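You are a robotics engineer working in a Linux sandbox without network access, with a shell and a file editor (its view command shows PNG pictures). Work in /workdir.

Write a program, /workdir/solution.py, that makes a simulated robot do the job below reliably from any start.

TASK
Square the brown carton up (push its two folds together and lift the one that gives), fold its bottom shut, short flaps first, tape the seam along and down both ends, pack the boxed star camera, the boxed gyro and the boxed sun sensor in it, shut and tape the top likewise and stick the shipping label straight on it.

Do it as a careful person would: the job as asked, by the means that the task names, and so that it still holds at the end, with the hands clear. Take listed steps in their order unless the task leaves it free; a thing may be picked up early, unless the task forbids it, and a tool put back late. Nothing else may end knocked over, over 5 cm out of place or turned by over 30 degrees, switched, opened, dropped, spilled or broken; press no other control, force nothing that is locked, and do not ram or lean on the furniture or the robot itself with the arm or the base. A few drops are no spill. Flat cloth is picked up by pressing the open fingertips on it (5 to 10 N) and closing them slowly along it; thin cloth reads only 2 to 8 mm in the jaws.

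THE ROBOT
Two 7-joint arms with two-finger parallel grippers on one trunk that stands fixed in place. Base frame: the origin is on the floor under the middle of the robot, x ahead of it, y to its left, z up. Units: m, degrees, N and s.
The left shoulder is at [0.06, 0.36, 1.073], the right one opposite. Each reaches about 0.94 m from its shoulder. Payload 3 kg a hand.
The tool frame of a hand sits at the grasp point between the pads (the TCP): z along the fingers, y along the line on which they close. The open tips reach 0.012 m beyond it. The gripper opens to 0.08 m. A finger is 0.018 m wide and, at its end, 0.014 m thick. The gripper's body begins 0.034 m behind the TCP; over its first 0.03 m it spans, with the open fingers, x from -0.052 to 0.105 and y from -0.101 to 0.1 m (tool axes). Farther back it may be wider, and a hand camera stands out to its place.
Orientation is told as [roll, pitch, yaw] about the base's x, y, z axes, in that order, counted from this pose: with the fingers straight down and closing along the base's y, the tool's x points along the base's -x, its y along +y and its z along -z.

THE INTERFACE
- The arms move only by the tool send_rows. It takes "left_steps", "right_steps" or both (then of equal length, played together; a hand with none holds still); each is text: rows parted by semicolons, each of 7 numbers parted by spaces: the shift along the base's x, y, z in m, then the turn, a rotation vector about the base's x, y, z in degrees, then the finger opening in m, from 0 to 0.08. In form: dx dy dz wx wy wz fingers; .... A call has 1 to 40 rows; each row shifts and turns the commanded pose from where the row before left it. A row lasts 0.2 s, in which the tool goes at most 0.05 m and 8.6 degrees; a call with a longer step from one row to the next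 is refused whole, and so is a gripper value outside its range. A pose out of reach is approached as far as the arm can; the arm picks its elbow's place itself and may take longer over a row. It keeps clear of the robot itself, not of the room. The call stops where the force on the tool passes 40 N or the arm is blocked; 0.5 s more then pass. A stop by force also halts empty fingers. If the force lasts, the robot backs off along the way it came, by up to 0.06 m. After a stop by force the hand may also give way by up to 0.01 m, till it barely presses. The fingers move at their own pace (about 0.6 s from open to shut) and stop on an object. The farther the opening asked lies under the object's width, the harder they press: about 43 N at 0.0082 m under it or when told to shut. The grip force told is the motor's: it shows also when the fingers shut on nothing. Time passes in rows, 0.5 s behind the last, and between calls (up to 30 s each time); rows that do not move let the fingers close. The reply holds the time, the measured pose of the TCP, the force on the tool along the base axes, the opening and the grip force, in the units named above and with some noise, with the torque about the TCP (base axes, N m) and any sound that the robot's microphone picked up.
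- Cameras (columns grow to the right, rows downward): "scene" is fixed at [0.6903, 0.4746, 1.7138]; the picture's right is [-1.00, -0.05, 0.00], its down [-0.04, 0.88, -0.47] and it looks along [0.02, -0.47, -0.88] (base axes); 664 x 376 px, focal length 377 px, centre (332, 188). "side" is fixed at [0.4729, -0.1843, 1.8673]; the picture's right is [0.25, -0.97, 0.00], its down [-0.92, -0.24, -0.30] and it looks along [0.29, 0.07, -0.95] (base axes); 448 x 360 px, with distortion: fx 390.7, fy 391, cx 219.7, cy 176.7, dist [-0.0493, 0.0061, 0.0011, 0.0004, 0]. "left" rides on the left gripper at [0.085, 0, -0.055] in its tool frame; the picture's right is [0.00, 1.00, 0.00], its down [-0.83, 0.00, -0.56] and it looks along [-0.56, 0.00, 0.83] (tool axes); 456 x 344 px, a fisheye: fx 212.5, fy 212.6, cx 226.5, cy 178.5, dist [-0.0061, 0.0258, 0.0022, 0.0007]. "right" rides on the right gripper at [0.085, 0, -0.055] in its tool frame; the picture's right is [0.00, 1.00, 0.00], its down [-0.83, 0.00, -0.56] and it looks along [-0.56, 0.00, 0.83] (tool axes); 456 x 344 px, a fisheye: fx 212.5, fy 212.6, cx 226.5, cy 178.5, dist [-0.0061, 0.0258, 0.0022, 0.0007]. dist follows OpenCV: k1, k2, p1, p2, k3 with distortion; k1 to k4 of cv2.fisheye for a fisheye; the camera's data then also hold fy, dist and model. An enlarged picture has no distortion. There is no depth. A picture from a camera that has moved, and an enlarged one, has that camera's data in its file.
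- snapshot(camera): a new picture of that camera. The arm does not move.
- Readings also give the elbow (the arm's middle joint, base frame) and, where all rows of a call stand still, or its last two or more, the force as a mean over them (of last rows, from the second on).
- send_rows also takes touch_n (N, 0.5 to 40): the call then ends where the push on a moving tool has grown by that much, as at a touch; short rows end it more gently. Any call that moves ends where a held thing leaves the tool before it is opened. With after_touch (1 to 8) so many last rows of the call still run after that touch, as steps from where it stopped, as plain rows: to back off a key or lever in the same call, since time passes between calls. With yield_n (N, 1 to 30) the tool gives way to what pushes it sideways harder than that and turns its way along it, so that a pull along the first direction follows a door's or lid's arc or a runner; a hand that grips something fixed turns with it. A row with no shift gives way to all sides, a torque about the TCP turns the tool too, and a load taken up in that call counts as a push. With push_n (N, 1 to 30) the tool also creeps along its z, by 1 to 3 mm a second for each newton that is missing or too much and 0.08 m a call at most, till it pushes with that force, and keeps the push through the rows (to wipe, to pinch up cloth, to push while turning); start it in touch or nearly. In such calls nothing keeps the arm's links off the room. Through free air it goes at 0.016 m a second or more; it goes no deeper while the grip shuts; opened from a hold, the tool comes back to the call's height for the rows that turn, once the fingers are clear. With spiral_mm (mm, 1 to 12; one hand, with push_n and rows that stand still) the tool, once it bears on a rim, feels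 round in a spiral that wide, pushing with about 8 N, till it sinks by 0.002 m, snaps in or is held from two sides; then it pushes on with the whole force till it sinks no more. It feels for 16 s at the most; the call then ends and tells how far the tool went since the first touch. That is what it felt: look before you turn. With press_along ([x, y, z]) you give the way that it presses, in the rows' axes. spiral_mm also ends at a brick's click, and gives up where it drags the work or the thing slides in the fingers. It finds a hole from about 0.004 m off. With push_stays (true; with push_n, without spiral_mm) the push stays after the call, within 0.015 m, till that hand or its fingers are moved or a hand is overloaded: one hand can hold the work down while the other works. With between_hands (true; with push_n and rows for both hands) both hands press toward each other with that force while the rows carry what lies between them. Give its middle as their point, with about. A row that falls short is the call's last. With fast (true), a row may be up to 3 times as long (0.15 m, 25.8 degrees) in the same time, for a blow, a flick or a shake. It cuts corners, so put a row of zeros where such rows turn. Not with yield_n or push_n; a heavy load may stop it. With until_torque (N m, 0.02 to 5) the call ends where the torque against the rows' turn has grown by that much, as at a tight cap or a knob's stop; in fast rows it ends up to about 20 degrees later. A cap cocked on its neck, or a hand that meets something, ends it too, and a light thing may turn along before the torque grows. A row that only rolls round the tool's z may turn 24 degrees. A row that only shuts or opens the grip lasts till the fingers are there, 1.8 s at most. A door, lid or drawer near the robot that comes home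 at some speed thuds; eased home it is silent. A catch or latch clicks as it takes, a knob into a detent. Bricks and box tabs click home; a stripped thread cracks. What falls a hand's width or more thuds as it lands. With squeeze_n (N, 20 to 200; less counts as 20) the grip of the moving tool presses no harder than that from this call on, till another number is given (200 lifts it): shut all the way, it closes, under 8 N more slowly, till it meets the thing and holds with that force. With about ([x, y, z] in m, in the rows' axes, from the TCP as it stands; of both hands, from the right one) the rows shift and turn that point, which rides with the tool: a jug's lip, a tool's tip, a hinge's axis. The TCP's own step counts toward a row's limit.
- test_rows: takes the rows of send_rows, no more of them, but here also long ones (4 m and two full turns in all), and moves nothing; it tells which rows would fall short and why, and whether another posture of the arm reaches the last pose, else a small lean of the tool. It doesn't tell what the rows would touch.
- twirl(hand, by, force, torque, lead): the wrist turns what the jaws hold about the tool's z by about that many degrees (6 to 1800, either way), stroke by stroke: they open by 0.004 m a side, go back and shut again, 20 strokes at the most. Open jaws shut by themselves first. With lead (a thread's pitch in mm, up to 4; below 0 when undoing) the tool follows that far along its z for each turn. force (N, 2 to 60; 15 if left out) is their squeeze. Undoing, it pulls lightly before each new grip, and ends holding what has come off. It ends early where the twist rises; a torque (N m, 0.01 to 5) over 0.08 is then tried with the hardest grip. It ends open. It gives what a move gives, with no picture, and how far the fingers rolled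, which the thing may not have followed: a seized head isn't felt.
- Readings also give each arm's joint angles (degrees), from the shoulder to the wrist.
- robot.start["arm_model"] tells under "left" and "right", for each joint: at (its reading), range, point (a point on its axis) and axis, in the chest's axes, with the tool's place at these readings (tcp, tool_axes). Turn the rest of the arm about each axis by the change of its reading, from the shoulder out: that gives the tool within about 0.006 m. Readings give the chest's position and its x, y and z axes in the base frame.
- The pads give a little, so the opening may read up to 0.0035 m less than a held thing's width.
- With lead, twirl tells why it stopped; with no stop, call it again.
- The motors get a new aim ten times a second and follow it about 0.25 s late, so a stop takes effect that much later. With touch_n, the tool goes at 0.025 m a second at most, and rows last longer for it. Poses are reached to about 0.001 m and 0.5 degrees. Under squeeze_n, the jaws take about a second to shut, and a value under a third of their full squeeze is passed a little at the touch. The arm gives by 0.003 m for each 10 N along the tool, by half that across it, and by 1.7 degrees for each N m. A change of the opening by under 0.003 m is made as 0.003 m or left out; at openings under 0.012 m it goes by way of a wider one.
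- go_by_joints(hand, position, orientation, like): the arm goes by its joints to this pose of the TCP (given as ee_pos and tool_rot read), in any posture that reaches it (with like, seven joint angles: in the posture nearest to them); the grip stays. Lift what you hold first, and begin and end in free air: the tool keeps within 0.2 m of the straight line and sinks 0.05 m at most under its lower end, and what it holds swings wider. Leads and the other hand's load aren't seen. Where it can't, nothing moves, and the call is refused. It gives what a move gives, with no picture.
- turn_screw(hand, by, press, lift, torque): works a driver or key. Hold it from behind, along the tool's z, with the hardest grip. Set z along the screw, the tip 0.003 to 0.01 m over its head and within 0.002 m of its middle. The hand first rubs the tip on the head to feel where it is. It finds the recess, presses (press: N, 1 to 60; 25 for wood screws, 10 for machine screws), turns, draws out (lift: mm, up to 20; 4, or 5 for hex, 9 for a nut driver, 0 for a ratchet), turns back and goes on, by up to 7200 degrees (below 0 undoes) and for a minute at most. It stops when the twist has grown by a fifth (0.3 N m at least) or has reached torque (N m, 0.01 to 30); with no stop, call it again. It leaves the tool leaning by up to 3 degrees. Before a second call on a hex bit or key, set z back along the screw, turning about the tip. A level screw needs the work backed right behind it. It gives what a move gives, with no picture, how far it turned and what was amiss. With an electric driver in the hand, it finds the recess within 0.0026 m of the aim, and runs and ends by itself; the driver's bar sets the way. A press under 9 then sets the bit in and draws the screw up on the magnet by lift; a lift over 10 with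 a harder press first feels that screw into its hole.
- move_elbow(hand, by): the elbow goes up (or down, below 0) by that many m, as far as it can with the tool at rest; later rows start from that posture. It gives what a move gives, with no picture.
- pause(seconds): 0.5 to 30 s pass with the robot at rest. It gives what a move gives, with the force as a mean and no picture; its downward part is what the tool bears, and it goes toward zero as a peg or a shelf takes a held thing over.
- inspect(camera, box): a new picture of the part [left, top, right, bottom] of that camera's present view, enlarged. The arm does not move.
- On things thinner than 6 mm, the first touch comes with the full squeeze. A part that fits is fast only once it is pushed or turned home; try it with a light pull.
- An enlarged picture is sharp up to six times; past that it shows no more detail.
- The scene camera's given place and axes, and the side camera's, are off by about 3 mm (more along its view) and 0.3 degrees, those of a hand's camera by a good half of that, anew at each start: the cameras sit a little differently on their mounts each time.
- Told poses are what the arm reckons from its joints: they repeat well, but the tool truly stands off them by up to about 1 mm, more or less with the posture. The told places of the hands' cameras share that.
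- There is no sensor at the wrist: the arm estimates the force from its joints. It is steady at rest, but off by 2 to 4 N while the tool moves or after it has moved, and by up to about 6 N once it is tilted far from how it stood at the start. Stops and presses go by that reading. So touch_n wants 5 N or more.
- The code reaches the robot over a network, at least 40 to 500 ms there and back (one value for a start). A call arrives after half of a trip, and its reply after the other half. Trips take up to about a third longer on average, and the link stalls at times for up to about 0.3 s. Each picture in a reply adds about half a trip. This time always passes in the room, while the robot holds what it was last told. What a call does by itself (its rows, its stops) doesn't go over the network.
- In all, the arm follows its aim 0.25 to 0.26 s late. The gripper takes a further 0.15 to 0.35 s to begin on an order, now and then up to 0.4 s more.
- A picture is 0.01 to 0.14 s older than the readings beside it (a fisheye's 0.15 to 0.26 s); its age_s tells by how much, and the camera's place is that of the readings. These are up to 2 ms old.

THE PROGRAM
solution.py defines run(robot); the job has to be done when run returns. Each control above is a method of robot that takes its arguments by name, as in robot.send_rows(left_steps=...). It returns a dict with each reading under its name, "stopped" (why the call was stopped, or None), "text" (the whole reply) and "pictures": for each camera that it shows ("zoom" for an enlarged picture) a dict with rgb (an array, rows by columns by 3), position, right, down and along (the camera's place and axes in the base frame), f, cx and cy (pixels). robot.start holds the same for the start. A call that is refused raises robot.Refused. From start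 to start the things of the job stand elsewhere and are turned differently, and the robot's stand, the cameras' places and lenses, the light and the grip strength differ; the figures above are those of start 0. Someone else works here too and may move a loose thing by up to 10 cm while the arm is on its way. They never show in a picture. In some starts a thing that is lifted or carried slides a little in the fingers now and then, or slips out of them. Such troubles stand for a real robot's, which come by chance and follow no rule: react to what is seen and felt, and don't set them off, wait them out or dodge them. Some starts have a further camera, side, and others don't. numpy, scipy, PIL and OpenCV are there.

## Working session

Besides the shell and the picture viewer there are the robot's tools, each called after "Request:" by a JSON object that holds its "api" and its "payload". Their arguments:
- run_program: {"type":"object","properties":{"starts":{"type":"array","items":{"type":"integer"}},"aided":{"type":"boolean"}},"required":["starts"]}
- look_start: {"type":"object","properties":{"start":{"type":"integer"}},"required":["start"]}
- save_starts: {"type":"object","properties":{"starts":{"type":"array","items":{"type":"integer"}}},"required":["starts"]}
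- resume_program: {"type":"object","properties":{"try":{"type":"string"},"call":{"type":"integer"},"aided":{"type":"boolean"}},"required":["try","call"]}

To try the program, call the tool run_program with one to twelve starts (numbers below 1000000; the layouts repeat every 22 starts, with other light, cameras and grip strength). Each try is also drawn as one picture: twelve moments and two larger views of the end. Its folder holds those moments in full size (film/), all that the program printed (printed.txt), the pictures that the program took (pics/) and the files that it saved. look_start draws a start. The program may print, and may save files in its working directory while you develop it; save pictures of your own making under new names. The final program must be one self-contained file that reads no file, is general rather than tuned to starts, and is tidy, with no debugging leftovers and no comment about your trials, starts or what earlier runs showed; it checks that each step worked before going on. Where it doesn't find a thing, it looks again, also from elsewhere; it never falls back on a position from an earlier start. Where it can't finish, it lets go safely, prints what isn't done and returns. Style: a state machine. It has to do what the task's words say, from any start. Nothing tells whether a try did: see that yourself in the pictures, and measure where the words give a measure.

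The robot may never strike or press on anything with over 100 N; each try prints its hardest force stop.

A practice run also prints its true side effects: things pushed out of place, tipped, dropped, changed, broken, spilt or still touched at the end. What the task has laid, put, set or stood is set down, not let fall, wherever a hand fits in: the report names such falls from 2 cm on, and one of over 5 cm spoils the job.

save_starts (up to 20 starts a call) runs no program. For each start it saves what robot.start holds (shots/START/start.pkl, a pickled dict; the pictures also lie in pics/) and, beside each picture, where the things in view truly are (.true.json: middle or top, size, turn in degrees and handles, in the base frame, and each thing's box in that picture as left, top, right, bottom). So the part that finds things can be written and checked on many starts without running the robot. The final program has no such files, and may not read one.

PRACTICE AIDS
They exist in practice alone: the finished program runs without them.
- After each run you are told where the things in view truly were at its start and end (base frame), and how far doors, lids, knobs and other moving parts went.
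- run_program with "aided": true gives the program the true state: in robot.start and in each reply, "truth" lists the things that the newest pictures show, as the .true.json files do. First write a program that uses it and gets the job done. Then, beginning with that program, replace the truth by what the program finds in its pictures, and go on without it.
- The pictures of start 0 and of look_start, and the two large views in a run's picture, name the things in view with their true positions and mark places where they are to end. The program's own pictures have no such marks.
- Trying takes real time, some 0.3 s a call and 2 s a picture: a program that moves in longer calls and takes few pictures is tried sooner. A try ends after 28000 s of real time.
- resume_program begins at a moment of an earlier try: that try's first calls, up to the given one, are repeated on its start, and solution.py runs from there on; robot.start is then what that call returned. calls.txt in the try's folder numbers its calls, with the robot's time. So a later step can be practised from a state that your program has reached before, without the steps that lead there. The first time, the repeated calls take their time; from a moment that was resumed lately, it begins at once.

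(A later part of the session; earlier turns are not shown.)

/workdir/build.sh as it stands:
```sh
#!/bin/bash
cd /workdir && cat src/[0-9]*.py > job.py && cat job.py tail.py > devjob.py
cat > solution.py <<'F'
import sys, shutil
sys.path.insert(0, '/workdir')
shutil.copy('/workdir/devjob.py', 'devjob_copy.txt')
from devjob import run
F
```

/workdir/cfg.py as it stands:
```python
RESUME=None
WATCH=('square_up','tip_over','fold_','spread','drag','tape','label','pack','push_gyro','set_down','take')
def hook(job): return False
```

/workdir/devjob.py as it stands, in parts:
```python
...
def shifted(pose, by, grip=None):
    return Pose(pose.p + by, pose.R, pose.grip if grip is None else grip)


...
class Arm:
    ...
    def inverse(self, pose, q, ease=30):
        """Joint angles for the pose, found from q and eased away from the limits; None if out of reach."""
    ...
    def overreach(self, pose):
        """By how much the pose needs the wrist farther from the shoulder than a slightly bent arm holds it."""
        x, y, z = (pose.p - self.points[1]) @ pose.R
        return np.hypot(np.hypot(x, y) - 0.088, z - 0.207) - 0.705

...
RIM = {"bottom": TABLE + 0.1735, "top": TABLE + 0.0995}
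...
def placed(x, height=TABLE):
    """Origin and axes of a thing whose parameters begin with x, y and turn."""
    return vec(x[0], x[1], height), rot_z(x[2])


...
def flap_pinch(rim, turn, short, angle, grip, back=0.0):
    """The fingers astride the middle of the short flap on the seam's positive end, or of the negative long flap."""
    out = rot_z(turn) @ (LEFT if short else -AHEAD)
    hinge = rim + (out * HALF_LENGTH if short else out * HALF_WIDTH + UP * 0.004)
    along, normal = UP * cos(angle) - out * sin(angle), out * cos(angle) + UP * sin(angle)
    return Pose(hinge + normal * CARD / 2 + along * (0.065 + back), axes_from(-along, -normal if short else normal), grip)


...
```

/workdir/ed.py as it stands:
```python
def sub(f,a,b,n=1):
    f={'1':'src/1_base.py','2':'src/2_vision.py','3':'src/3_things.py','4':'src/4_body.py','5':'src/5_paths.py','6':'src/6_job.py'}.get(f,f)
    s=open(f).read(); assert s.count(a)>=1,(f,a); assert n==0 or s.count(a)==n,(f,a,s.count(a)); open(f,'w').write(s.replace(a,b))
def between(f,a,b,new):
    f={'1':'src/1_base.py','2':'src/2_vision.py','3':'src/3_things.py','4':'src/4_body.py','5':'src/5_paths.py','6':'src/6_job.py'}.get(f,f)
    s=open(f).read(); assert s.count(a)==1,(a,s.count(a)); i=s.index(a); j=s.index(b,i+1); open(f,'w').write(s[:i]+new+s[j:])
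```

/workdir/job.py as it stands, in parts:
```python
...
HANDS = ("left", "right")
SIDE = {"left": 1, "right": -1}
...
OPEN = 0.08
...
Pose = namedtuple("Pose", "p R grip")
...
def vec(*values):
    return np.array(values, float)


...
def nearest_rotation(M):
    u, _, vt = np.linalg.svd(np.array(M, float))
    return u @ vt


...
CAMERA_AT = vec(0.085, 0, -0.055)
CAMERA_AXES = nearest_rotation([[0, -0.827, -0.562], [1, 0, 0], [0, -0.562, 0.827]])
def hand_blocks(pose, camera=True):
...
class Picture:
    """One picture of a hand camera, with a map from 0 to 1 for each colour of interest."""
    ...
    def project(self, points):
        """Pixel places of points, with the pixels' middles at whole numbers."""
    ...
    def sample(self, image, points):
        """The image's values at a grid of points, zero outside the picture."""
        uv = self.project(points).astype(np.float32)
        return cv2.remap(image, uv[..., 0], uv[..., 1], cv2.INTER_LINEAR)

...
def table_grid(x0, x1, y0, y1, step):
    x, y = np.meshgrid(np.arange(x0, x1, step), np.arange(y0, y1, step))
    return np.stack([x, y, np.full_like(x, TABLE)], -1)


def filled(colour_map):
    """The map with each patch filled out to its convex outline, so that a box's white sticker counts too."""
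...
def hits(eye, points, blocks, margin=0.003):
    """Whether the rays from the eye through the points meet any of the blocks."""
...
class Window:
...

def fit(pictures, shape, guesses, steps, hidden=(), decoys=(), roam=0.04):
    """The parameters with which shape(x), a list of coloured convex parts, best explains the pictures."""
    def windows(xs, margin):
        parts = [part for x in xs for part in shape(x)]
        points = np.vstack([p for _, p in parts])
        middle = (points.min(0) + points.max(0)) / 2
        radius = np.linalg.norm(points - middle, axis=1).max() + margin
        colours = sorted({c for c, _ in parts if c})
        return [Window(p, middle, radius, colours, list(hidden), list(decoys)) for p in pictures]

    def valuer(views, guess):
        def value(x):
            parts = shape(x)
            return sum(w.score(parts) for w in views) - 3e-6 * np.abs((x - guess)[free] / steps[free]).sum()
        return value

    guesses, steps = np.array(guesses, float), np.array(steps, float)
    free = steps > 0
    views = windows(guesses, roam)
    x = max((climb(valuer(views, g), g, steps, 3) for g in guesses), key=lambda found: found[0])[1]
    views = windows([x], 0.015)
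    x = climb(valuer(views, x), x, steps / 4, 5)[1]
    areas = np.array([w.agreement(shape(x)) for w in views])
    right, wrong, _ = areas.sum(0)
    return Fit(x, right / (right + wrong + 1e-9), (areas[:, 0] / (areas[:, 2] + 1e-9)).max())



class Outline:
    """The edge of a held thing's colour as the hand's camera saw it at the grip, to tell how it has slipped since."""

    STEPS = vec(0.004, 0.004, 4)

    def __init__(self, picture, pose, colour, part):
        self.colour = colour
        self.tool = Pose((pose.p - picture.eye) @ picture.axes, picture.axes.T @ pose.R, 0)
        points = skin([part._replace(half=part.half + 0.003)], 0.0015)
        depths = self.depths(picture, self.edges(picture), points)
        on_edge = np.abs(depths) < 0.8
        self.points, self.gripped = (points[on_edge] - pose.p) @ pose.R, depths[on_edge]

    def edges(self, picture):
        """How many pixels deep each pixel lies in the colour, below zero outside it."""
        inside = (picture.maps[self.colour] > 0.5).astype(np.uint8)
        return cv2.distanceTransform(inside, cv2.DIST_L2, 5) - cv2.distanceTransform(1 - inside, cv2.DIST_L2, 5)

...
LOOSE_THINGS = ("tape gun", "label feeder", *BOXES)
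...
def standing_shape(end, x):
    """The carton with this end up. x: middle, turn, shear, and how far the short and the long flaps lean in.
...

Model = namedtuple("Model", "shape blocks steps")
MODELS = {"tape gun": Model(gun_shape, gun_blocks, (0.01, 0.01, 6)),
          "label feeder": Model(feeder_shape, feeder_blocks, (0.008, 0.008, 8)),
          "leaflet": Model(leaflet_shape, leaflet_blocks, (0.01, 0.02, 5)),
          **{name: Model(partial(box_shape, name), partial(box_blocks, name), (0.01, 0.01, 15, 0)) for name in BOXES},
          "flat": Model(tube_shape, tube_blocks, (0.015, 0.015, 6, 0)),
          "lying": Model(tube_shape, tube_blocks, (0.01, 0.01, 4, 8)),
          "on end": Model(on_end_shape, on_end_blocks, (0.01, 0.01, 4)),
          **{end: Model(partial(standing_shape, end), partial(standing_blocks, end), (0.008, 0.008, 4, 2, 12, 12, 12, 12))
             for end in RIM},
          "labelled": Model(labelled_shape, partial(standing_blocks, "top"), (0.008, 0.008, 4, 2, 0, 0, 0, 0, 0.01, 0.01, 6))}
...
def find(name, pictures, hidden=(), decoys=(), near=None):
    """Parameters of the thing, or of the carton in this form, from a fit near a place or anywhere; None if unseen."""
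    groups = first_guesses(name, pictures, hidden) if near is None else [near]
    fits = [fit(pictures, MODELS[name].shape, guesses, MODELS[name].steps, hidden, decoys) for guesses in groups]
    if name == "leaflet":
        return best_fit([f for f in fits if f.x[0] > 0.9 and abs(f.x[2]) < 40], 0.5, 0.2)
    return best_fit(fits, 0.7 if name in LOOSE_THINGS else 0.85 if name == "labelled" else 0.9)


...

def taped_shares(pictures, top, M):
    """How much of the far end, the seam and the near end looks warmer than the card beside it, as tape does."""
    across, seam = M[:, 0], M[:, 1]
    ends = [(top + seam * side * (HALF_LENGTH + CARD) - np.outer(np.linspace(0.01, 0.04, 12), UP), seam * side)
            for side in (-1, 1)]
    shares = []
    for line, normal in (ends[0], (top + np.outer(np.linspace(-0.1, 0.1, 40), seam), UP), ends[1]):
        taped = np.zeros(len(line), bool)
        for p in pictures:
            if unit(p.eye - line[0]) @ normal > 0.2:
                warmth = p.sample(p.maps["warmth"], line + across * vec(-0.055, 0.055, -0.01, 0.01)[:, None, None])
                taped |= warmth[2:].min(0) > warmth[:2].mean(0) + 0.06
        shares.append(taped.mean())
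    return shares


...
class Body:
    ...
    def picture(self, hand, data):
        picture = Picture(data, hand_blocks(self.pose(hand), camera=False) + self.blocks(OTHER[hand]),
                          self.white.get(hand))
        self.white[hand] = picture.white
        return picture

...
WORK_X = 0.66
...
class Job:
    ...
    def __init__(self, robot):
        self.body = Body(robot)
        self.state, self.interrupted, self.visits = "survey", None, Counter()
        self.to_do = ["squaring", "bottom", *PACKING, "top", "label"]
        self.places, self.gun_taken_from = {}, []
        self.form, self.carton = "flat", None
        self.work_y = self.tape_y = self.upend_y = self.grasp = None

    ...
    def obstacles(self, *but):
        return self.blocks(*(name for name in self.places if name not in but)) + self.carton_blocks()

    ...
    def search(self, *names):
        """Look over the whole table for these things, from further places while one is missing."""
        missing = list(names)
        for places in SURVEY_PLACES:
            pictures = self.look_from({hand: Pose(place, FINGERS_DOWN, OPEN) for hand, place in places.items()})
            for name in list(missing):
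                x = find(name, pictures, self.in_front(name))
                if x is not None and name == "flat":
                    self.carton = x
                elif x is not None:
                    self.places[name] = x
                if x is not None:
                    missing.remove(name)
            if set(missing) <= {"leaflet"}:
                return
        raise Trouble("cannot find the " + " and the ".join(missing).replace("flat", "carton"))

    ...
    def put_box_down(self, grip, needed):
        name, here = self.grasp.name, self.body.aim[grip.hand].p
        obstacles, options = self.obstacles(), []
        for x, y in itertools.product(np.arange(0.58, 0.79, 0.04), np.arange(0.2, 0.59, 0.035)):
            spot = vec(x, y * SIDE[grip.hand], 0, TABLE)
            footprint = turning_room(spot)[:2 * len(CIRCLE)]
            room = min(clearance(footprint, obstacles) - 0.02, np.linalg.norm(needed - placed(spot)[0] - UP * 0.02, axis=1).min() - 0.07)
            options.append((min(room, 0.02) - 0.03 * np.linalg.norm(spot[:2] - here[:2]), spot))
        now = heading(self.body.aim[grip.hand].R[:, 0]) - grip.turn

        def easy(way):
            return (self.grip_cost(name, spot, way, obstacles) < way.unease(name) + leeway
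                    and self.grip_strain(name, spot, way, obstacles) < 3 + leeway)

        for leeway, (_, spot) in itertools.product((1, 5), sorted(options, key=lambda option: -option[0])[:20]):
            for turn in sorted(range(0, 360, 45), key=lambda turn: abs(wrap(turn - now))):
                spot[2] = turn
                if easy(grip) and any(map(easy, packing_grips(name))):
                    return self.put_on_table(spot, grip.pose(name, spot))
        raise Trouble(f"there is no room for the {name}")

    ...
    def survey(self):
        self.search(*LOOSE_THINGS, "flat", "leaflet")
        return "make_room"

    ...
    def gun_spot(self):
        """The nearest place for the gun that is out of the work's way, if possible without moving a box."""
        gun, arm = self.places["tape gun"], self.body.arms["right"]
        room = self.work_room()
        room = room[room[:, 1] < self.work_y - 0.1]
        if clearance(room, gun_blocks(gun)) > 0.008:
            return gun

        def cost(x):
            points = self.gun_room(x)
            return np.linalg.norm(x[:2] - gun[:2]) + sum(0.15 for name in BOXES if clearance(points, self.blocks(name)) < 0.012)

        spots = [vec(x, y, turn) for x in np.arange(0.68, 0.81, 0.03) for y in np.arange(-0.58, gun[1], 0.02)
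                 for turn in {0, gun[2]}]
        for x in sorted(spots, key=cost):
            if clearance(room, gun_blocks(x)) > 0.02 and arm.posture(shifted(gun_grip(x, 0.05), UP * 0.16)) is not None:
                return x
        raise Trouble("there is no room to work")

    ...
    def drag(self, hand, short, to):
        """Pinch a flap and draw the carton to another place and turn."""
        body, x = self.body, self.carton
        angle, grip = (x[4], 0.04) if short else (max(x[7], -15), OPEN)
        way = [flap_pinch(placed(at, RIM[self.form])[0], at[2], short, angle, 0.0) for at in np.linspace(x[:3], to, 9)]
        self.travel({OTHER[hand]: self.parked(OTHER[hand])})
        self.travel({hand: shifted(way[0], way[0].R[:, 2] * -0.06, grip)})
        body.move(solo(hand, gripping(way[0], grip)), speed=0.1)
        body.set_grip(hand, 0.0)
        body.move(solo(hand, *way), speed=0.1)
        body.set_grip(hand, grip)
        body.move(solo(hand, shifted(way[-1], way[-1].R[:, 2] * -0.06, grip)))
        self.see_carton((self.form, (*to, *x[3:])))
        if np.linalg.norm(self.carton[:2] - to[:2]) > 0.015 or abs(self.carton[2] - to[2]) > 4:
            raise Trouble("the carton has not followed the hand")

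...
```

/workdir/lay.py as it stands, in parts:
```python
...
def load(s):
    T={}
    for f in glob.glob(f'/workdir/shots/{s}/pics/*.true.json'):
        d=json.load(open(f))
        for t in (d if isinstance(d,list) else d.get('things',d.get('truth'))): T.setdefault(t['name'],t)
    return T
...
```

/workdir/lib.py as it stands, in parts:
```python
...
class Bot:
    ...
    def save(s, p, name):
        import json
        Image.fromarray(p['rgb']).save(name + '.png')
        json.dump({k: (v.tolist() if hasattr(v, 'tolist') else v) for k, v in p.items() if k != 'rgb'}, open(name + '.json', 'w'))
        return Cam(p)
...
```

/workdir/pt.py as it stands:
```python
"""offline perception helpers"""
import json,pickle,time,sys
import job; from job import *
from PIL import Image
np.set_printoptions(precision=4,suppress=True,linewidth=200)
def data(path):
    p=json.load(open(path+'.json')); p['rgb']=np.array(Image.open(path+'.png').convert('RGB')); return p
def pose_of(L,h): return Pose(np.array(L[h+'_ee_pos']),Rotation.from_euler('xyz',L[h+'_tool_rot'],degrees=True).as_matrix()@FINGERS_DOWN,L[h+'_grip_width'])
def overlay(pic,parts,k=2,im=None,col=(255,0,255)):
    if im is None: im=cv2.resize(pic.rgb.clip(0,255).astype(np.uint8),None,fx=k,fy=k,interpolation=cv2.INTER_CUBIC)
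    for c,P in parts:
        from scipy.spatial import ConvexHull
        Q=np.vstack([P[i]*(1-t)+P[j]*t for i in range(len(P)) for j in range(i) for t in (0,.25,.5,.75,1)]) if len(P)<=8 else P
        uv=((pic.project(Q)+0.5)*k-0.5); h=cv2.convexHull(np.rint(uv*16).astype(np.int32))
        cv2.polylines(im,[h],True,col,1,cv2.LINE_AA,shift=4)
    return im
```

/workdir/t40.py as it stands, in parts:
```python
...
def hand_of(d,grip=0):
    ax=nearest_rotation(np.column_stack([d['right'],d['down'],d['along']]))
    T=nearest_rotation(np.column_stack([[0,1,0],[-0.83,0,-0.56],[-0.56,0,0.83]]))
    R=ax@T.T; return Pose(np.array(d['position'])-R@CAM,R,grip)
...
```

View /workdir/v/a.png

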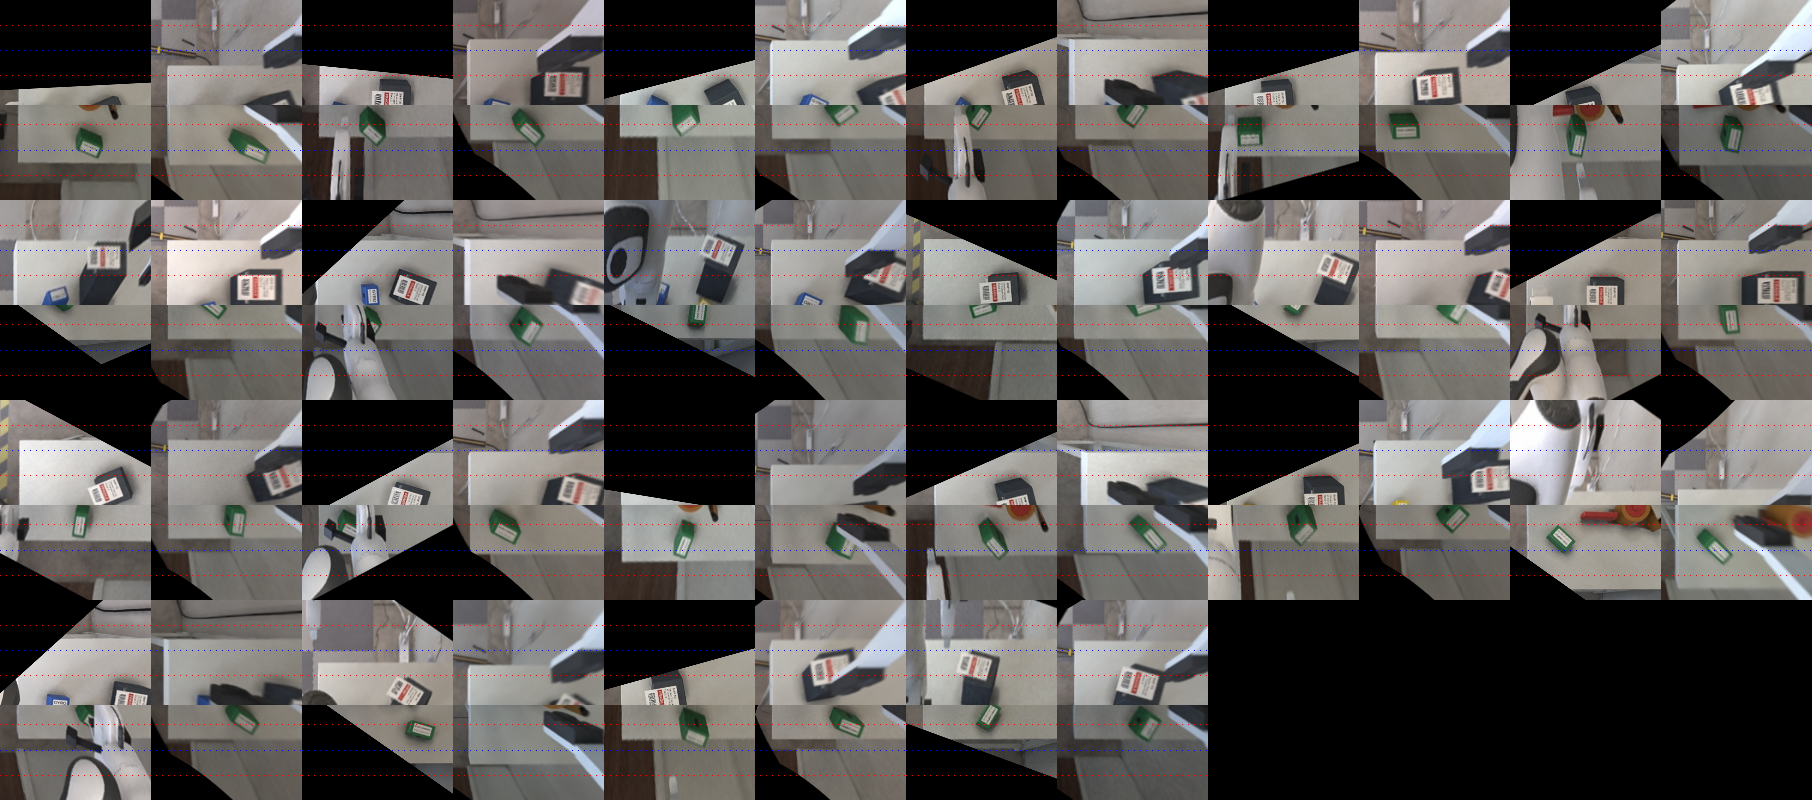

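```bash
cd /workdir && cat > t52.py <<'E'
from pt import *
import glob,warnings
warnings.simplefilter('ignore')
def own(d):
    R=nearest_rotation(np.column_stack([d['right'],d['down'],d['along']]))@CAMERA_AXES.T
    return hand_blocks(Pose(vec(*d['position'])-R@CAMERA_AT,R,0.08),camera=False)
def prof(p,side):
    grid=table_grid(0.54,0.86,0.36,0.84,0.004)*(1,side,1)
    shade=np.log(p.sample(p.rgb,grid).sum(2)+10)
    shade[hits(p.eye,grid,p.hidden)|(p.sample(p.maps['lit'],grid)<0.9)]=np.nan
    st=np.nanmedian(shade[4:]-shade[:-4],axis=1); y=np.abs(grid[2:-2,0,1])
    a=np.abs(np.nan_to_num(st))
    pk=[(round(y[i],3),round(float(st[i]),2)) for i in range(1,len(a)-1) if a[i]>0.025 and a[i]==a[max(0,i-4):i+5].max()]
    return ' '.join(f'{u}:{v}' for u,v in pk[:3])
for r in sorted(glob.glob('runs/05[13]*')+glob.glob('runs/042*')+glob.glob('runs/048*')):
    out=[]
    for h,side in SIDE.items():
        fs=sorted(glob.glob(f'{r}/pics/*_{h}.png')); fs=[f for f in fs if '/000_' not in f]
        if not fs: continue
        d=data(fs[0][:-4]); out.append(f"{prof(Picture(d,own(d)),side):40s}")
    print(r[5:].ljust(12),' | '.join(out))
E
python3 t52.py; python3 - <<'E'
import json
for s in range(22):
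    t=json.load(open(f'/workdir/shots/{s}/pics/000_scene.true.json')); t=t if isinstance(t,list) else t.get('things',t)
    print(s,[ (x['name'],x.get('centre',x.get('middle'))) for x in t if not any(k in x['name'] for k in ('brown','boxed','gun','label'))],end=' ')
E
```

```text
042_start0   0.376:0.05 0.424:0.03 0.536:-0.46        | 0.384:0.28 0.66:-0.71 0.692:0.03        
042_start1   0.376:0.03 0.412:0.13 0.456:0.03         | 0.408:-0.03 0.428:-0.03 0.564:-0.55     
042_start10  0.636:-0.4 0.78:-0.11                    | 0.556:-0.56 0.66:0.03 0.696:0.24        
042_start2   0.428:0.03 0.636:-0.34 0.776:-0.15       | 0.56:-0.57 0.696:0.26                   
042_start3   0.424:0.03 0.636:-0.37 0.78:-0.13        | 0.392:-0.03 0.56:-0.6 0.7:0.28          
042_start4   0.384:0.04 0.408:0.06 0.5:-0.03          | 0.476:0.03 0.612:-0.64 0.644:-0.03      
042_start5   0.388:0.03 0.468:0.03 0.54:-0.43         | 0.416:0.36 0.664:-0.69 0.736:0.26       
042_start6   0.376:-0.08 0.412:0.09 0.636:-0.37       | 0.56:-0.57 0.7:0.23                     
042_start7   0.396:-0.05 0.488:0.05 0.508:0.03        | 0.404:-0.03 0.504:0.03 0.56:-0.55       
042_start8   0.424:0.06 0.64:-0.37 0.784:-0.14        | 0.396:-0.03 0.56:-0.56 0.652:0.03       
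042_start9   0.64:-0.36 0.784:-0.16                   | 0.56:-0.59 0.664:0.03 0.696:0.27        
048_start0   0.372:0.05 0.424:0.03 0.536:-0.46        | 0.384:0.29 0.66:-0.71 0.692:0.03        
048_start17  0.44:-0.43 0.52:-0.08 0.564:0.06         | 0.376:0.04 0.476:-0.04 0.756:-0.5       
048_start2   0.428:0.03 0.636:-0.33 0.776:-0.13       | 0.556:-0.57 0.696:0.26                  
048_start4   0.408:0.06 0.5:-0.03 0.52:0.04           | 0.48:0.03 0.612:-0.64 0.668:0.03        
051_start14  0.372:0.04 0.54:-0.46 0.568:-0.07        | 0.384:0.13 0.656:-0.7 0.688:0.03        
051_start17  0.44:-0.43 0.52:-0.08 0.568:0.07         | 0.384:0.04 0.48:-0.04 0.756:-0.5        
051_start2   0.428:0.03 0.636:-0.33 0.776:-0.14       | 0.56:-0.57 0.696:0.26                   
051_start4   0.408:0.07 0.5:-0.03 0.52:0.03           | 0.476:0.03 0.612:-0.64 0.672:0.03       
053_start11  0.636:-0.35 0.776:-0.15                  | 0.404:-0.03 0.472:0.03 0.56:-0.55       
053_start19  0.54:-0.48 0.6:0.09 0.744:-0.11          | 0.4:0.37 0.66:-0.73 0.732:0.28          
053_start20  0.4:-0.04 0.44:0.07 0.64:-0.31           | 0.396:-0.03 0.428:-0.03 0.56:-0.58      
053_start21  0.408:0.03 0.636:-0.4 0.776:-0.12        | 0.396:-0.04 0.436:-0.03 0.56:-0.54      
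053_start3   0.424:0.03 0.636:-0.37 0.78:-0.13        | 0.392:-0.03 0.56:-0.6 0.7:0.28          
053_start5   0.388:0.03 0.464:0.03 0.484:0.03         | 0.42:0.36 0.664:-0.69 0.736:0.26        
053_start6   0.376:-0.08 0.408:0.1 0.636:-0.37        | 0.56:-0.57 0.7:0.23                     
053_start7   0.396:-0.04 0.488:0.05 0.636:-0.39       | 0.404:-0.03 0.5:0.03 0.56:-0.56         
0 [] 1 [('leaflet', [1.026, -0.022, 0.873])] 2 [] 3 [] 4 [] 5 [] 6 [] 7 [] 8 [] 9 [] 10 [] 11 [] 12 [] 13 [] 14 [] 15 [] 16 [] 17 [] 18 [] 19 [] 20 [] 21 [] 
```

```bash
cd /workdir && for r in 053_start7 053_start20 053_start21 053_start5 053_start6 053_start3 053_start11 051_start14; do sed -n "/STATE fold_short/,/STATE turn_for_taping/p" runs/$r/log.txt | grep "find bottom" | head -1 | cut -c1-120; done; python3 - <<'E'
import pickle,sys
import devjob; from devjob import *
n,j=pickle.load(open('runs/053_start7/state_70.pkl','rb'))
x=j.carton; print(x,j.tape_y)
arm=j.body.arms['right']
for a in (-15,-10,-5,0,5,10):
    p=flap_pinch(placed(x,RIM['bottom'])[0],x[2],False,a,0.08); g=shifted(p,p.R[:,2]*-0.06)
    print(a,g.p,round(arm.overreach(g),3),[arm.inverse(g,np.r_[arm.EASY[:6],r]) for r in (-150,-45,60,150)])
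print(arm.range.T)
E
```

```text
    find bottom: [ 0.6651  0.025   0.75   -4.0625 90.     90.      6.5625 92.625 ] fits [(0.95, 0.83)] truth: brown cart
    find bottom: [ 0.6654  0.0218  1.5625  0.1875 90.     90.      4.6875 83.625 ] fits [(0.96, 0.85)] truth: brown cart
    find bottom: [ 0.6659  0.0161  1.5    -1.6562 90.     90.      4.125  86.0625] fits [(0.94, 0.81)] truth: brown cart
    find bottom: [ 0.6673  0.02    0.     -4.25   90.     90.      3.375  88.125 ] fits [(0.96, 0.79)] truth: brown cart
    find bottom: [ 0.664   0.021   0.25   -2.4062 90.     90.      2.8125 -1.6875] fits [(0.96, 0.9)] truth: brown carto
    find bottom: [ 0.6652  0.0224 -0.6875 -4.0938 90.     90.      6.1875 -2.25  ] fits [(0.95, 0.79)] truth: brown cart
    find bottom: [ 0.6641  0.0173  0.     -3.25   90.     90.      1.5    -0.5625] fits [(0.96, 0.82)] truth: brown cart
    find bottom: [ 0.6649 -0.05   -0.75   -2.4375 90.     90.      2.4375 -2.0625] fits [(0.96, 0.81)] truth: brown cart
[ 0.6651  0.025   0.75   -4.0625 90.     90.      6.5625 92.625 ] -0.03
-15 [0.5561 0.0236 1.0378] -0.185 [array([ 22.1406,  10.4458,  18.0595, 114.1036, -17.7619,  45.4842, -39.815 ]), array([ 21.2233,  10.5047,  19.021 , 114.0896, -18.0141,  45.5336, -39.6509]), array([ 20.3497,  10.5641,  19.9373, 114.076 , -18.2567,  45.5819, -39.4932]), None]
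-10 [0.5667 0.0237 1.0403] -0.161 [array([ 22.2387,  13.2125,  17.2722, 108.739 , -12.8911,  51.3808, -44.5099]), array([ 21.0282,  13.3057,  18.5718, 108.7226, -13.2897,  51.4409, -44.2532]), array([ 19.9739,  13.3933,  19.7049, 108.7077, -13.6412,  51.4954, -44.027 ]), None]
-5 [0.5775 0.0239 1.0419] -0.137 [array([ 22.2965,  16.4747,  16.4742, 102.798 ,  -9.0482,  57.678 , -48.1839]), array([ 20.9057,  16.6009,  18.0171, 102.782 ,  -9.5906,  57.7386, -47.8403]), array([ 19.7164,  16.7191,  19.3386, 102.7673, -10.0611,  57.7941, -47.5425]), None]
0 [0.5884 0.024  1.0425] -0.113 [array([ 22.3691,  20.2401,  15.6581,  96.2624,  -5.9511,  64.3008, -51.0593]), array([ 20.959 ,  20.3875,  17.2911,  96.2495,  -6.5992,  64.3509, -50.6584]), array([ 19.6206,  20.543 ,  18.845 ,  96.2358,  -7.2236,  64.404 , -50.2724]), None]
5 [0.5993 0.0241 1.0422] -0.088 [array([ 22.4928,  24.5425,  14.8262,  89.0493,  -3.3838,  71.2364, -53.2981]), array([ 21.109 ,  24.7061,  16.521 ,  89.0404,  -4.1348,  71.2714, -52.8487]), array([ 19.7179,  24.8909,  18.2303,  89.0295,  -4.9013,  71.3144, -52.3903]), None]
10 [0.6101 0.0243 1.0409] -0.064 [array([ 22.6997,  29.4639,  13.9793,  80.9785,  -1.1822,  78.5366, -55.0087]), array([ 21.397 ,  29.6349,  15.6962,  80.9743,  -2.026 ,  78.553 , -54.5271]), array([ 20.036 ,  29.8375,  17.4968,  80.9675,  -2.9203,  78.58  , -54.017 ]), None]
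[[-164.  -99. -164.    6. -164.  -33. -209.]
 [ 164.   99.  164.  174.  164.  179.  119.]]
```

```bash
cd /workdir && grep "find bottom" runs/053_start7/log.txt | head -3 | cut -c1-110; grep "find bottom" runs/053_start20/log.txt | head -3 | cut -c1-110; ls runs/053_start7/pics/*.png | xargs -n1 basename | tr '\n' ' ' | cut -c1-420; cat t40.py | head -20
```

```text
    find bottom: [ 0.664   0.0213 -1.     -1.75    5.4375  6.1875  5.625  20.625 ] fits [(0.96, 0.81)] truth: 
    find bottom: [ 0.6651  0.025   0.75   -4.0625 90.     90.      6.5625 92.625 ] fits [(0.95, 0.83)] truth: 
    find bottom: [ 0.6666  0.0238  0.5    -2.5    90.     90.      7.3125 92.625 ] fits [(0.95, 0.83)] truth: 
    find bottom: [ 0.665   0.0198  1.5    -2.6562  4.6875  6.375   4.6875 23.625 ] fits [(0.97, 0.82)] truth: 
    find bottom: [ 0.6654  0.0218  1.5625  0.1875 90.     90.      4.6875 83.625 ] fits [(0.96, 0.85)] truth: 
    find bottom: [ 0.6661  0.0214  1.625  -1.9688 90.     90.      4.6875 83.625 ] fits [(0.97, 0.84)] truth: 
000_left.png 000_right.png 000_scene.png 000_side.png 002_left.png 003_right.png 007_left.png 012_left.png 016_left.png 023_right.png 028_right.png 032_right.png 040_left.png 041_right.png 043_left.png 045_right.png 048_left.png 049_right.png 065_left.png 067_right.png 079_left.png 080_right.png 089_left.png 090_right.png 099_left.png 100_right.png 102_left.png 103_right.png 112_left.png 113_right.png 115_left.png 11
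from pt import *
CAM=np.array([0.085,0,-0.055]); 
def hand_of(d,grip=0):
    ax=nearest_rotation(np.column_stack([d['right'],d['down'],d['along']]))
    T=nearest_rotation(np.column_stack([[0,1,0],[-0.83,0,-0.56],[-0.56,0,0.83]]))
    R=ax@T.T; return Pose(np.array(d['position'])-R@CAM,R,grip)
if __name__=='__main__':
    D='runs/049_start0/pics/'
    n,j=None,None
    w=Picture(data(D+'571_left'),[]).white
    d=data(D+'562_left'); pose=hand_of(d); print(pose.p)
    p=Picture(d,hand_blocks(pose,camera=False),w)
    shape=partial(held_label_shape,pose)
    t=time.time(); f=fit([p],shape,[(0,0,a,20,48) for a in (0,-15,15)],(0.004,0.004,4,4,4)); print(f,time.time()-t)
    ims=[overlay(p,shape(f.x))]
    P=[Picture(data(D+k),hand_blocks(hand_of(data(D+k),0.08),camera=False)) for k in ('571_left','572_right')]
    x=np.r_[0.647,-0.026,72,2,90,90,90,90,LABEL_PLACE]
    t=time.time(); f=fit(P,labelled_shape,[x],MODELS['labelled'].steps); print(f,label_on(f.x),time.time()-t)
    ims+=[overlay(q,labelled_shape(f.x)) for q in P]
    Image.fromarray(np.hstack(ims[:2])).save('v/a.png')
```

```bash
cd /workdir && cat > t53.py <<'E'
from t40 import *
D='runs/053_start7/pics/'
P=[Picture(data(D+k),hand_blocks(hand_of(data(D+k),0.08),camera=False)) for k in ('065_left','067_right')]
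def crop(im,p,c=vec(0.66,0.02,0.87),r=200):
    u,v=(p.project(c)*3).astype(int); return np.pad(im,((r,r),(r,r),(0,0)))[v:v+2*r,u:u+2*r]
x=vec(0.663,0.024,1,-2.4,0,0,0,0)
ims=[crop(overlay(p,standing_shape('bottom',x),3),p,r=260) for p in P]
m=[crop(cv2.resize((np.dstack([p.maps['card'],p.maps['vivid'],p.maps['vivid']*0])*255).astype(np.uint8),None,fx=3,fy=3),p,r=260) for p in P]
Image.fromarray(np.vstack([np.hstack(ims),np.hstack(m)])).save('v/a.png')
E
python3 t53.py
```

```text
(no output)
```

View /workdir/v/a.png

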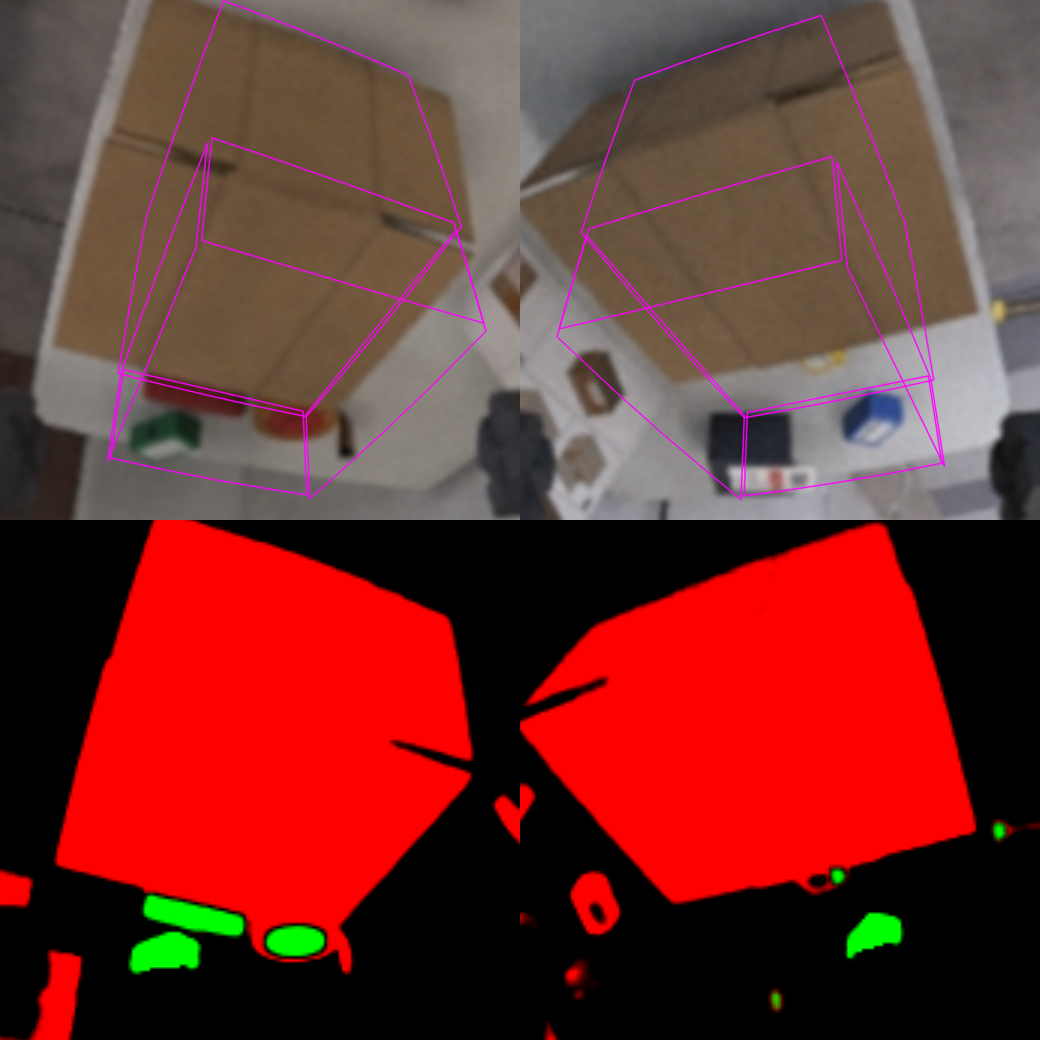

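```bash
cd /workdir && cat > t53.py <<'E'
from t40 import *
D='runs/053_start7/pics/'
def crop(im,p,c=vec(0.66,0.02,0.89),r=200):
    u,v=(p.project(c)*2).astype(int); return np.pad(im,((r,r),(r,r),(0,0)))[v:v+2*r,u:u+2*r]
rows=[]
for ks,x in ((('079_left','080_right'),vec(0.663,0.024,1,-2.4,0,0,0,0)),(('089_left','090_right'),vec(0.662,0.024,1,-2.4,90,90,0,0))):
    P=[Picture(data(D+k),hand_blocks(hand_of(data(D+k),0.08),camera=False)) for k in ks]
    ims=[crop(overlay(p,standing_shape('bottom',x),2),p) for p in P]
    m=[crop(cv2.resize((np.dstack([p.maps['card'],p.maps['vivid'],p.maps['vivid']*0])*255).astype(np.uint8),None,fx=2,fy=2),p) for p in P]
    rows.append(np.hstack(ims+m))
Image.fromarray(np.vstack(rows)).save('v/a.png')
E
python3 t53.py
```

```text
(no output)
```

View /workdir/v/a.png

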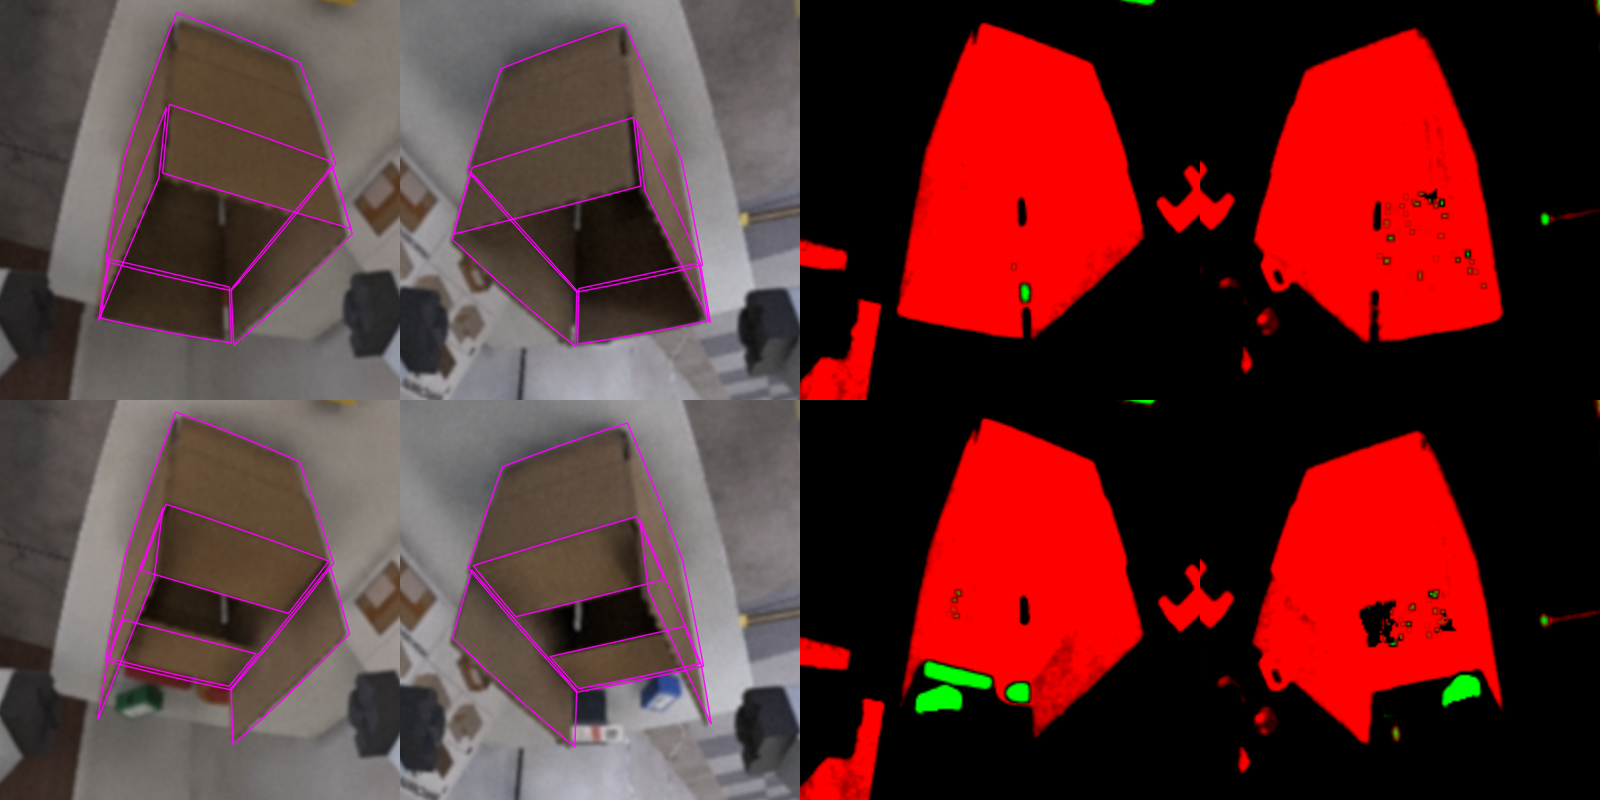

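```bash
cd /workdir && python3 - <<'E'
from ed import *
sub('2','def fit(pictures, shape, guesses, steps, hidden=(), decoys=(), roam=0.04):\n    """The parameters with which shape(x), a list of coloured convex parts, best explains the pictures."""',
'''def fit(pictures, shape, guesses, steps, hidden=(), decoys=(), stiffness=1):
    """The parameters with which shape(x), a list of coloured convex parts, best explains the pictures.

    The stiffer a parameter, the more evidence it takes to move it from its guess.
    """''')
sub('2','3e-6 * np.abs((x - guess)[free] / steps[free]).sum()','3e-6 * (np.abs(x - guess) * stiffness / steps.clip(1e-9)).sum()')
sub('2','    free = steps > 0\n    views = windows(guesses, roam)','    views = windows(guesses, 0.04)')
sub('2','.max())\n\n\n\nclass Outline','.max())\n\n\nclass Outline')
sub('3','Model = namedtuple("Model", "shape blocks steps")','Model = namedtuple("Model", "shape blocks steps stiffness", defaults=[1])')
sub('3','''(0.008, 0.008, 4, 2, 12, 12, 12, 12))
             for end in RIM},''','''(0.008, 0.008, 4, 2, 12, 12, 12, 12),
                        vec(1, 1, 1, 1, 35, 35, 35, 35)) for end in RIM},''')
sub('3','''    fits = [fit(pictures, MODELS[name].shape, guesses, MODELS[name].steps, hidden, decoys) for guesses in groups]''',
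'''    shape, _, steps, stiffness = MODELS[name]
    fits = [fit(pictures, shape, guesses, steps, hidden, decoys, stiffness) for guesses in groups]''')
sub('3','def taped_shares(','''def table_reach(picture, side, hidden):
    """How far the table reaches to this side: up to the first long, straight step into the dark."""
    grid = table_grid(0.54, 0.86, 0.36, 0.84, 0.004) * (1, side, 1)
    shade = np.log(picture.sample(picture.rgb, grid).sum(2) + 10)
    shade = np.ma.masked_where(hits(picture.eye, grid, picture.hidden + hidden), shade)
    steps = shade[4:] - shade[:-4]
    edge = (np.ma.median(steps, axis=1).filled(0) < -0.18) & (steps.count(axis=1) > 12)
    return abs(grid[2 + np.argmax(edge), 0, 1])


def taped_shares(''')
sub('6','''            if set(missing) <= {"leaflet"}:
                return
''','''            if set(missing) <= {"leaflet"}:
                return pictures
''')
sub('6','''        self.search(*LOOSE_THINGS, "flat", "leaflet")
''','''        pictures = self.search(*LOOSE_THINGS, "flat", "leaflet")
        self.edges = {hand: table_reach(p, SIDE[hand], self.obstacles()) for hand, p in zip(HANDS, pictures)}
''')
sub('6','self.places, self.gun_taken_from = {}, []','self.places, self.edges, self.gun_taken_from = {}, {}, []')
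sub('6','np.arange(0.2, 0.59, 0.035)):','np.arange(min(self.edges[grip.hand] - 0.045, 0.59), 0.2, -0.035)):')
sub('6','for y in np.arange(-0.58, gun[1], 0.02)','for y in np.arange(0.075 - self.edges["right"], gun[1], 0.02)')
sub('6','(max(x[7], -15), OPEN)','(np.clip(x[7], -15, 5), OPEN)')
E
./build.sh; cat > t54.py <<'E'
from t40 import *
import glob,re
for r in ('053_start7','053_start20','053_start21','053_start5'):
    D=f'runs/{r}/'
    states=sorted(int(re.findall(r'state_(\d+)',f)[0]) for f in glob.glob(D+'state_*.pkl'))
    log=open(D+'log.txt').read().split('\n')
    snaps=[(int(re.findall(r'\[(\d+) ',l)[0]),l.split()[-1]) for l in log if ' snap ' in l]
    pics=[f for f in sorted(glob.glob(D+'pics/*.png')) if '/000_' not in f]
    assert len(pics)==len(snaps)
    k=0; seen=0; x=vec(WORK_X,0.02,0,0,0,0,0,0)
    for l in log:
        if ' snap ' in l: k+=1
        if 'find bottom' in l and seen<2:
            P=[Picture(data(f[:-4]),hand_blocks(hand_of(data(f[:-4]),0.08),camera=False)) for f in pics[k-2:k]]
            if seen: x[4:6]=90
            x=find('bottom',P,near=[x]); print(r,x); seen+=1
            if seen==2:
                y=x.copy(); y[4:6]=30; print('   from 30',find('bottom',P,near=[y]))
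            else:
                y=x.copy(); y[4:6]=90; print('   from 90',find('bottom',P,near=[y]))
E
python3 t54.py; sed -n "/STATE tape/,\$p" runs/053_start6/log.txt | grep "^STATE tape\|^tape\|^recover\|find tape\|slip\|take:" | sed 's/ q\[[^]]*\]//g' | cut -c1-190 | head -50
```

```text
053_start7 [ 0.6659  0.022  -0.75   -2.375   5.625   6.      6.      0.375 ]
   from 90 None
053_start7 [ 0.6676  0.022   0.25   -3.625  90.     90.      6.     -3.5625]
   from 30 [ 0.6676  0.022   0.25    1.125  57.     54.1875  6.     -3.5625]
053_start20 [ 0.666   0.02    1.9375 -1.5625  5.25    6.375   4.6875 -0.75  ]
   from 90 [ 0.666   0.0205  1.6875 -2.8125 90.     90.      4.6875 32.4375]
053_start20 [ 0.6663  0.0211  1.9375 -0.6875 90.     90.      5.25   -4.5   ]
   from 30 [ 0.6663  0.0196  1.8125  1.0625 54.     54.75    5.8125 -4.5   ]
053_start21 [0.667  0.0196 0.5625 0.375  6.     5.8125 6.     0.    ]
   from 90 None
053_start21 [ 0.669   0.0166  0.5625 -2.125  90.     90.      7.5    -5.25  ]
   from 30 [ 0.6685  0.0166  0.5625 -1.125  54.75   51.1875  7.125  -5.0625]
053_start5 [ 0.666   0.023   0.     -0.0312  2.4375  0.5625  0.375   0.1875]
   from 90 None
053_start5 [ 0.6681  0.0185  0.5     0.5625 90.     90.      2.4375 -2.8125]
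   from 30 [ 0.6681  0.019   1.      1.25   54.375  39.75    2.4375 -3.    ]
STATE tape call 87 t=174 wall=274
    find tape gun: [ 0.8077 -0.4606  0.5625] fits [(0.95, 0.85)] truth: red tape gun [0.807, -0.459, 0.769] y0.0 t0
 [93 187s] take:1324 send | R [ 0.7712 -0.4776 0.8144] F[ 0 0 -1] g0.0499
 [94 190s] take:1325 send | R [ 0.7708 -0.4778 0.7697] F[0 1 2] g0.0499
 [95 191s] take:1327 send | R [ 0.7705 -0.4778 0.77 ] F[ 1 -1 3] g0.0219
 [96 191s] take:1328 snap right
tape: the fingers missed the tape gun
    find tape gun: [ 0.8047 -0.4582  1.9688] fits [(0.92, 0.8), (0.92, 0.81)] truth: 
STATE tape call 106 t=206 wall=329
    find tape gun: [ 0.8063 -0.4616  0.8438] fits [(0.96, 0.84)] truth: red tape gun [0.807, -0.461, 0.769] y0.0 t0
 [112 219s] take:1324 send | R [ 0.7695 -0.4781 0.8142] F[ 0 0 -1] g0.0499
 [113 221s] take:1325 send | R [ 0.7695 -0.4783 0.7696] F[-2 1 0] g0.0499
 [114 223s] take:1327 send | R [ 0.769 -0.4784 0.7697] F[-4 1 4] g0.0219
 [115 223s] take:1328 snap right
tape: the fingers missed the tape gun
    find tape gun: [ 0.8032 -0.4585  2.25  ] fits [(0.91, 0.8), (0.92, 0.8)] truth: 
STATE tape call 125 t=239 wall=386
    find tape gun: [ 0.8057 -0.4623  1.2188] fits [(0.96, 0.83)] truth: red tape gun [0.806, -0.461, 0.769] y1.0 t0
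 [131 252s] take:1324 send | R [ 0.7688 -0.4788 0.8141] F[0 0 0] g0.0499
 [132 255s] take:1325 send | R [ 0.7689 -0.4796 0.7695] F[2 0 4] g0.0499
 [133 257s] take:1327 send | R [ 0.7683 -0.4792 0.7697] F[3 1 3] g0.0219
 [134 257s] take:1328 snap right
tape: the fingers missed the tape gun
    find tape gun: [ 0.8037 -0.4593  3.    ] fits [(0.92, 0.81), (0.92, 0.8)] truth: 
STATE tape call 144 t=273 wall=442
    find tape gun: [ 0.8057 -0.4625  2.25  ] fits [(0.95, 0.83)] truth: red tape gun [0.806, -0.462, 0.769] y2.0 t0
 [150 287s] take:1324 send | R [ 0.7687 -0.4804 0.8132] F[1 1 0] g0.0499
 [151 290s] take:1325 send | R [ 0.7682 -0.4815 0.7681] F[ 2 -1 0] g0.0499
 [152 292s] take:1327 send | R [ 0.7685 -0.4815 0.7683] F[-1 0 0] g0.0219
 [153 292s] take:1328 snap right
 [154 294s] take:1337 send | R [ 0.7682 -0.4811 0.7928] F[ 1 -2 -5] g0.0219
 [157 300s] slip:1341 snap right
    slip tape gun [-0.005  0.002  0.5  ] truth: red tape gun [0.755, -0.228, 1.116] y154.0 t90
tape: the tape gun has slid in the fingers
 [163 315s] slip:1341 snap right
    slip tape gun [0. 0. 0.] truth: red tape gun [0.807, -0.461, 0.808] y3.0 t1
    find tape gun: [ 0.8061 -0.4602  3.375 ] fits [(0.93, 0.81), (0.93, 0.81)] truth: 
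STATE tape call 175 t=332 wall=544
    find tape gun: [ 0.8068 -0.463   2.625 ] fits [(0.96, 0.83)] truth: red tape gun [0.808, -0.462, 0.769] y2.0 t0
 [181 345s] take:1324 send | R [ 0.7707 -0.4805 0.815 ] F[2 0 0] g0.0499
 [182 348s] take:1325 send | R [ 0.7701 -0.4801 0.7689] F[2 1 0] g0.0499
 [183 349s] take:1327 send | R [ 0.7703 -0.4804 0.7694] F[ 1 -1 1] g0.0219
 [184 349s] take:1328 snap right
 [185 351s] take:1337 send | R [ 0.7703 -0.48 0.7938] F[-1 1 -4] g0.0219
 [189 358s] slip:1341 snap right
    slip tape gun [0.0021 0.0004 3.25  ] truth: red tape gun [0.753, -0.217, 1.118] y147.0 t93
tape: the tape gun has slid in the fingers
 [195 372s] slip:1341 snap right
    slip tape gun [ 0.0055 -0.001   4.    ] truth: red tape gun [0.806, -0.464, 0.805] y3.0 t4
    find tape gun: [ 0.8108 -0.4601  4.875 ] fits [(0.91, 0.8), (0.91, 0.8)] truth: 
```

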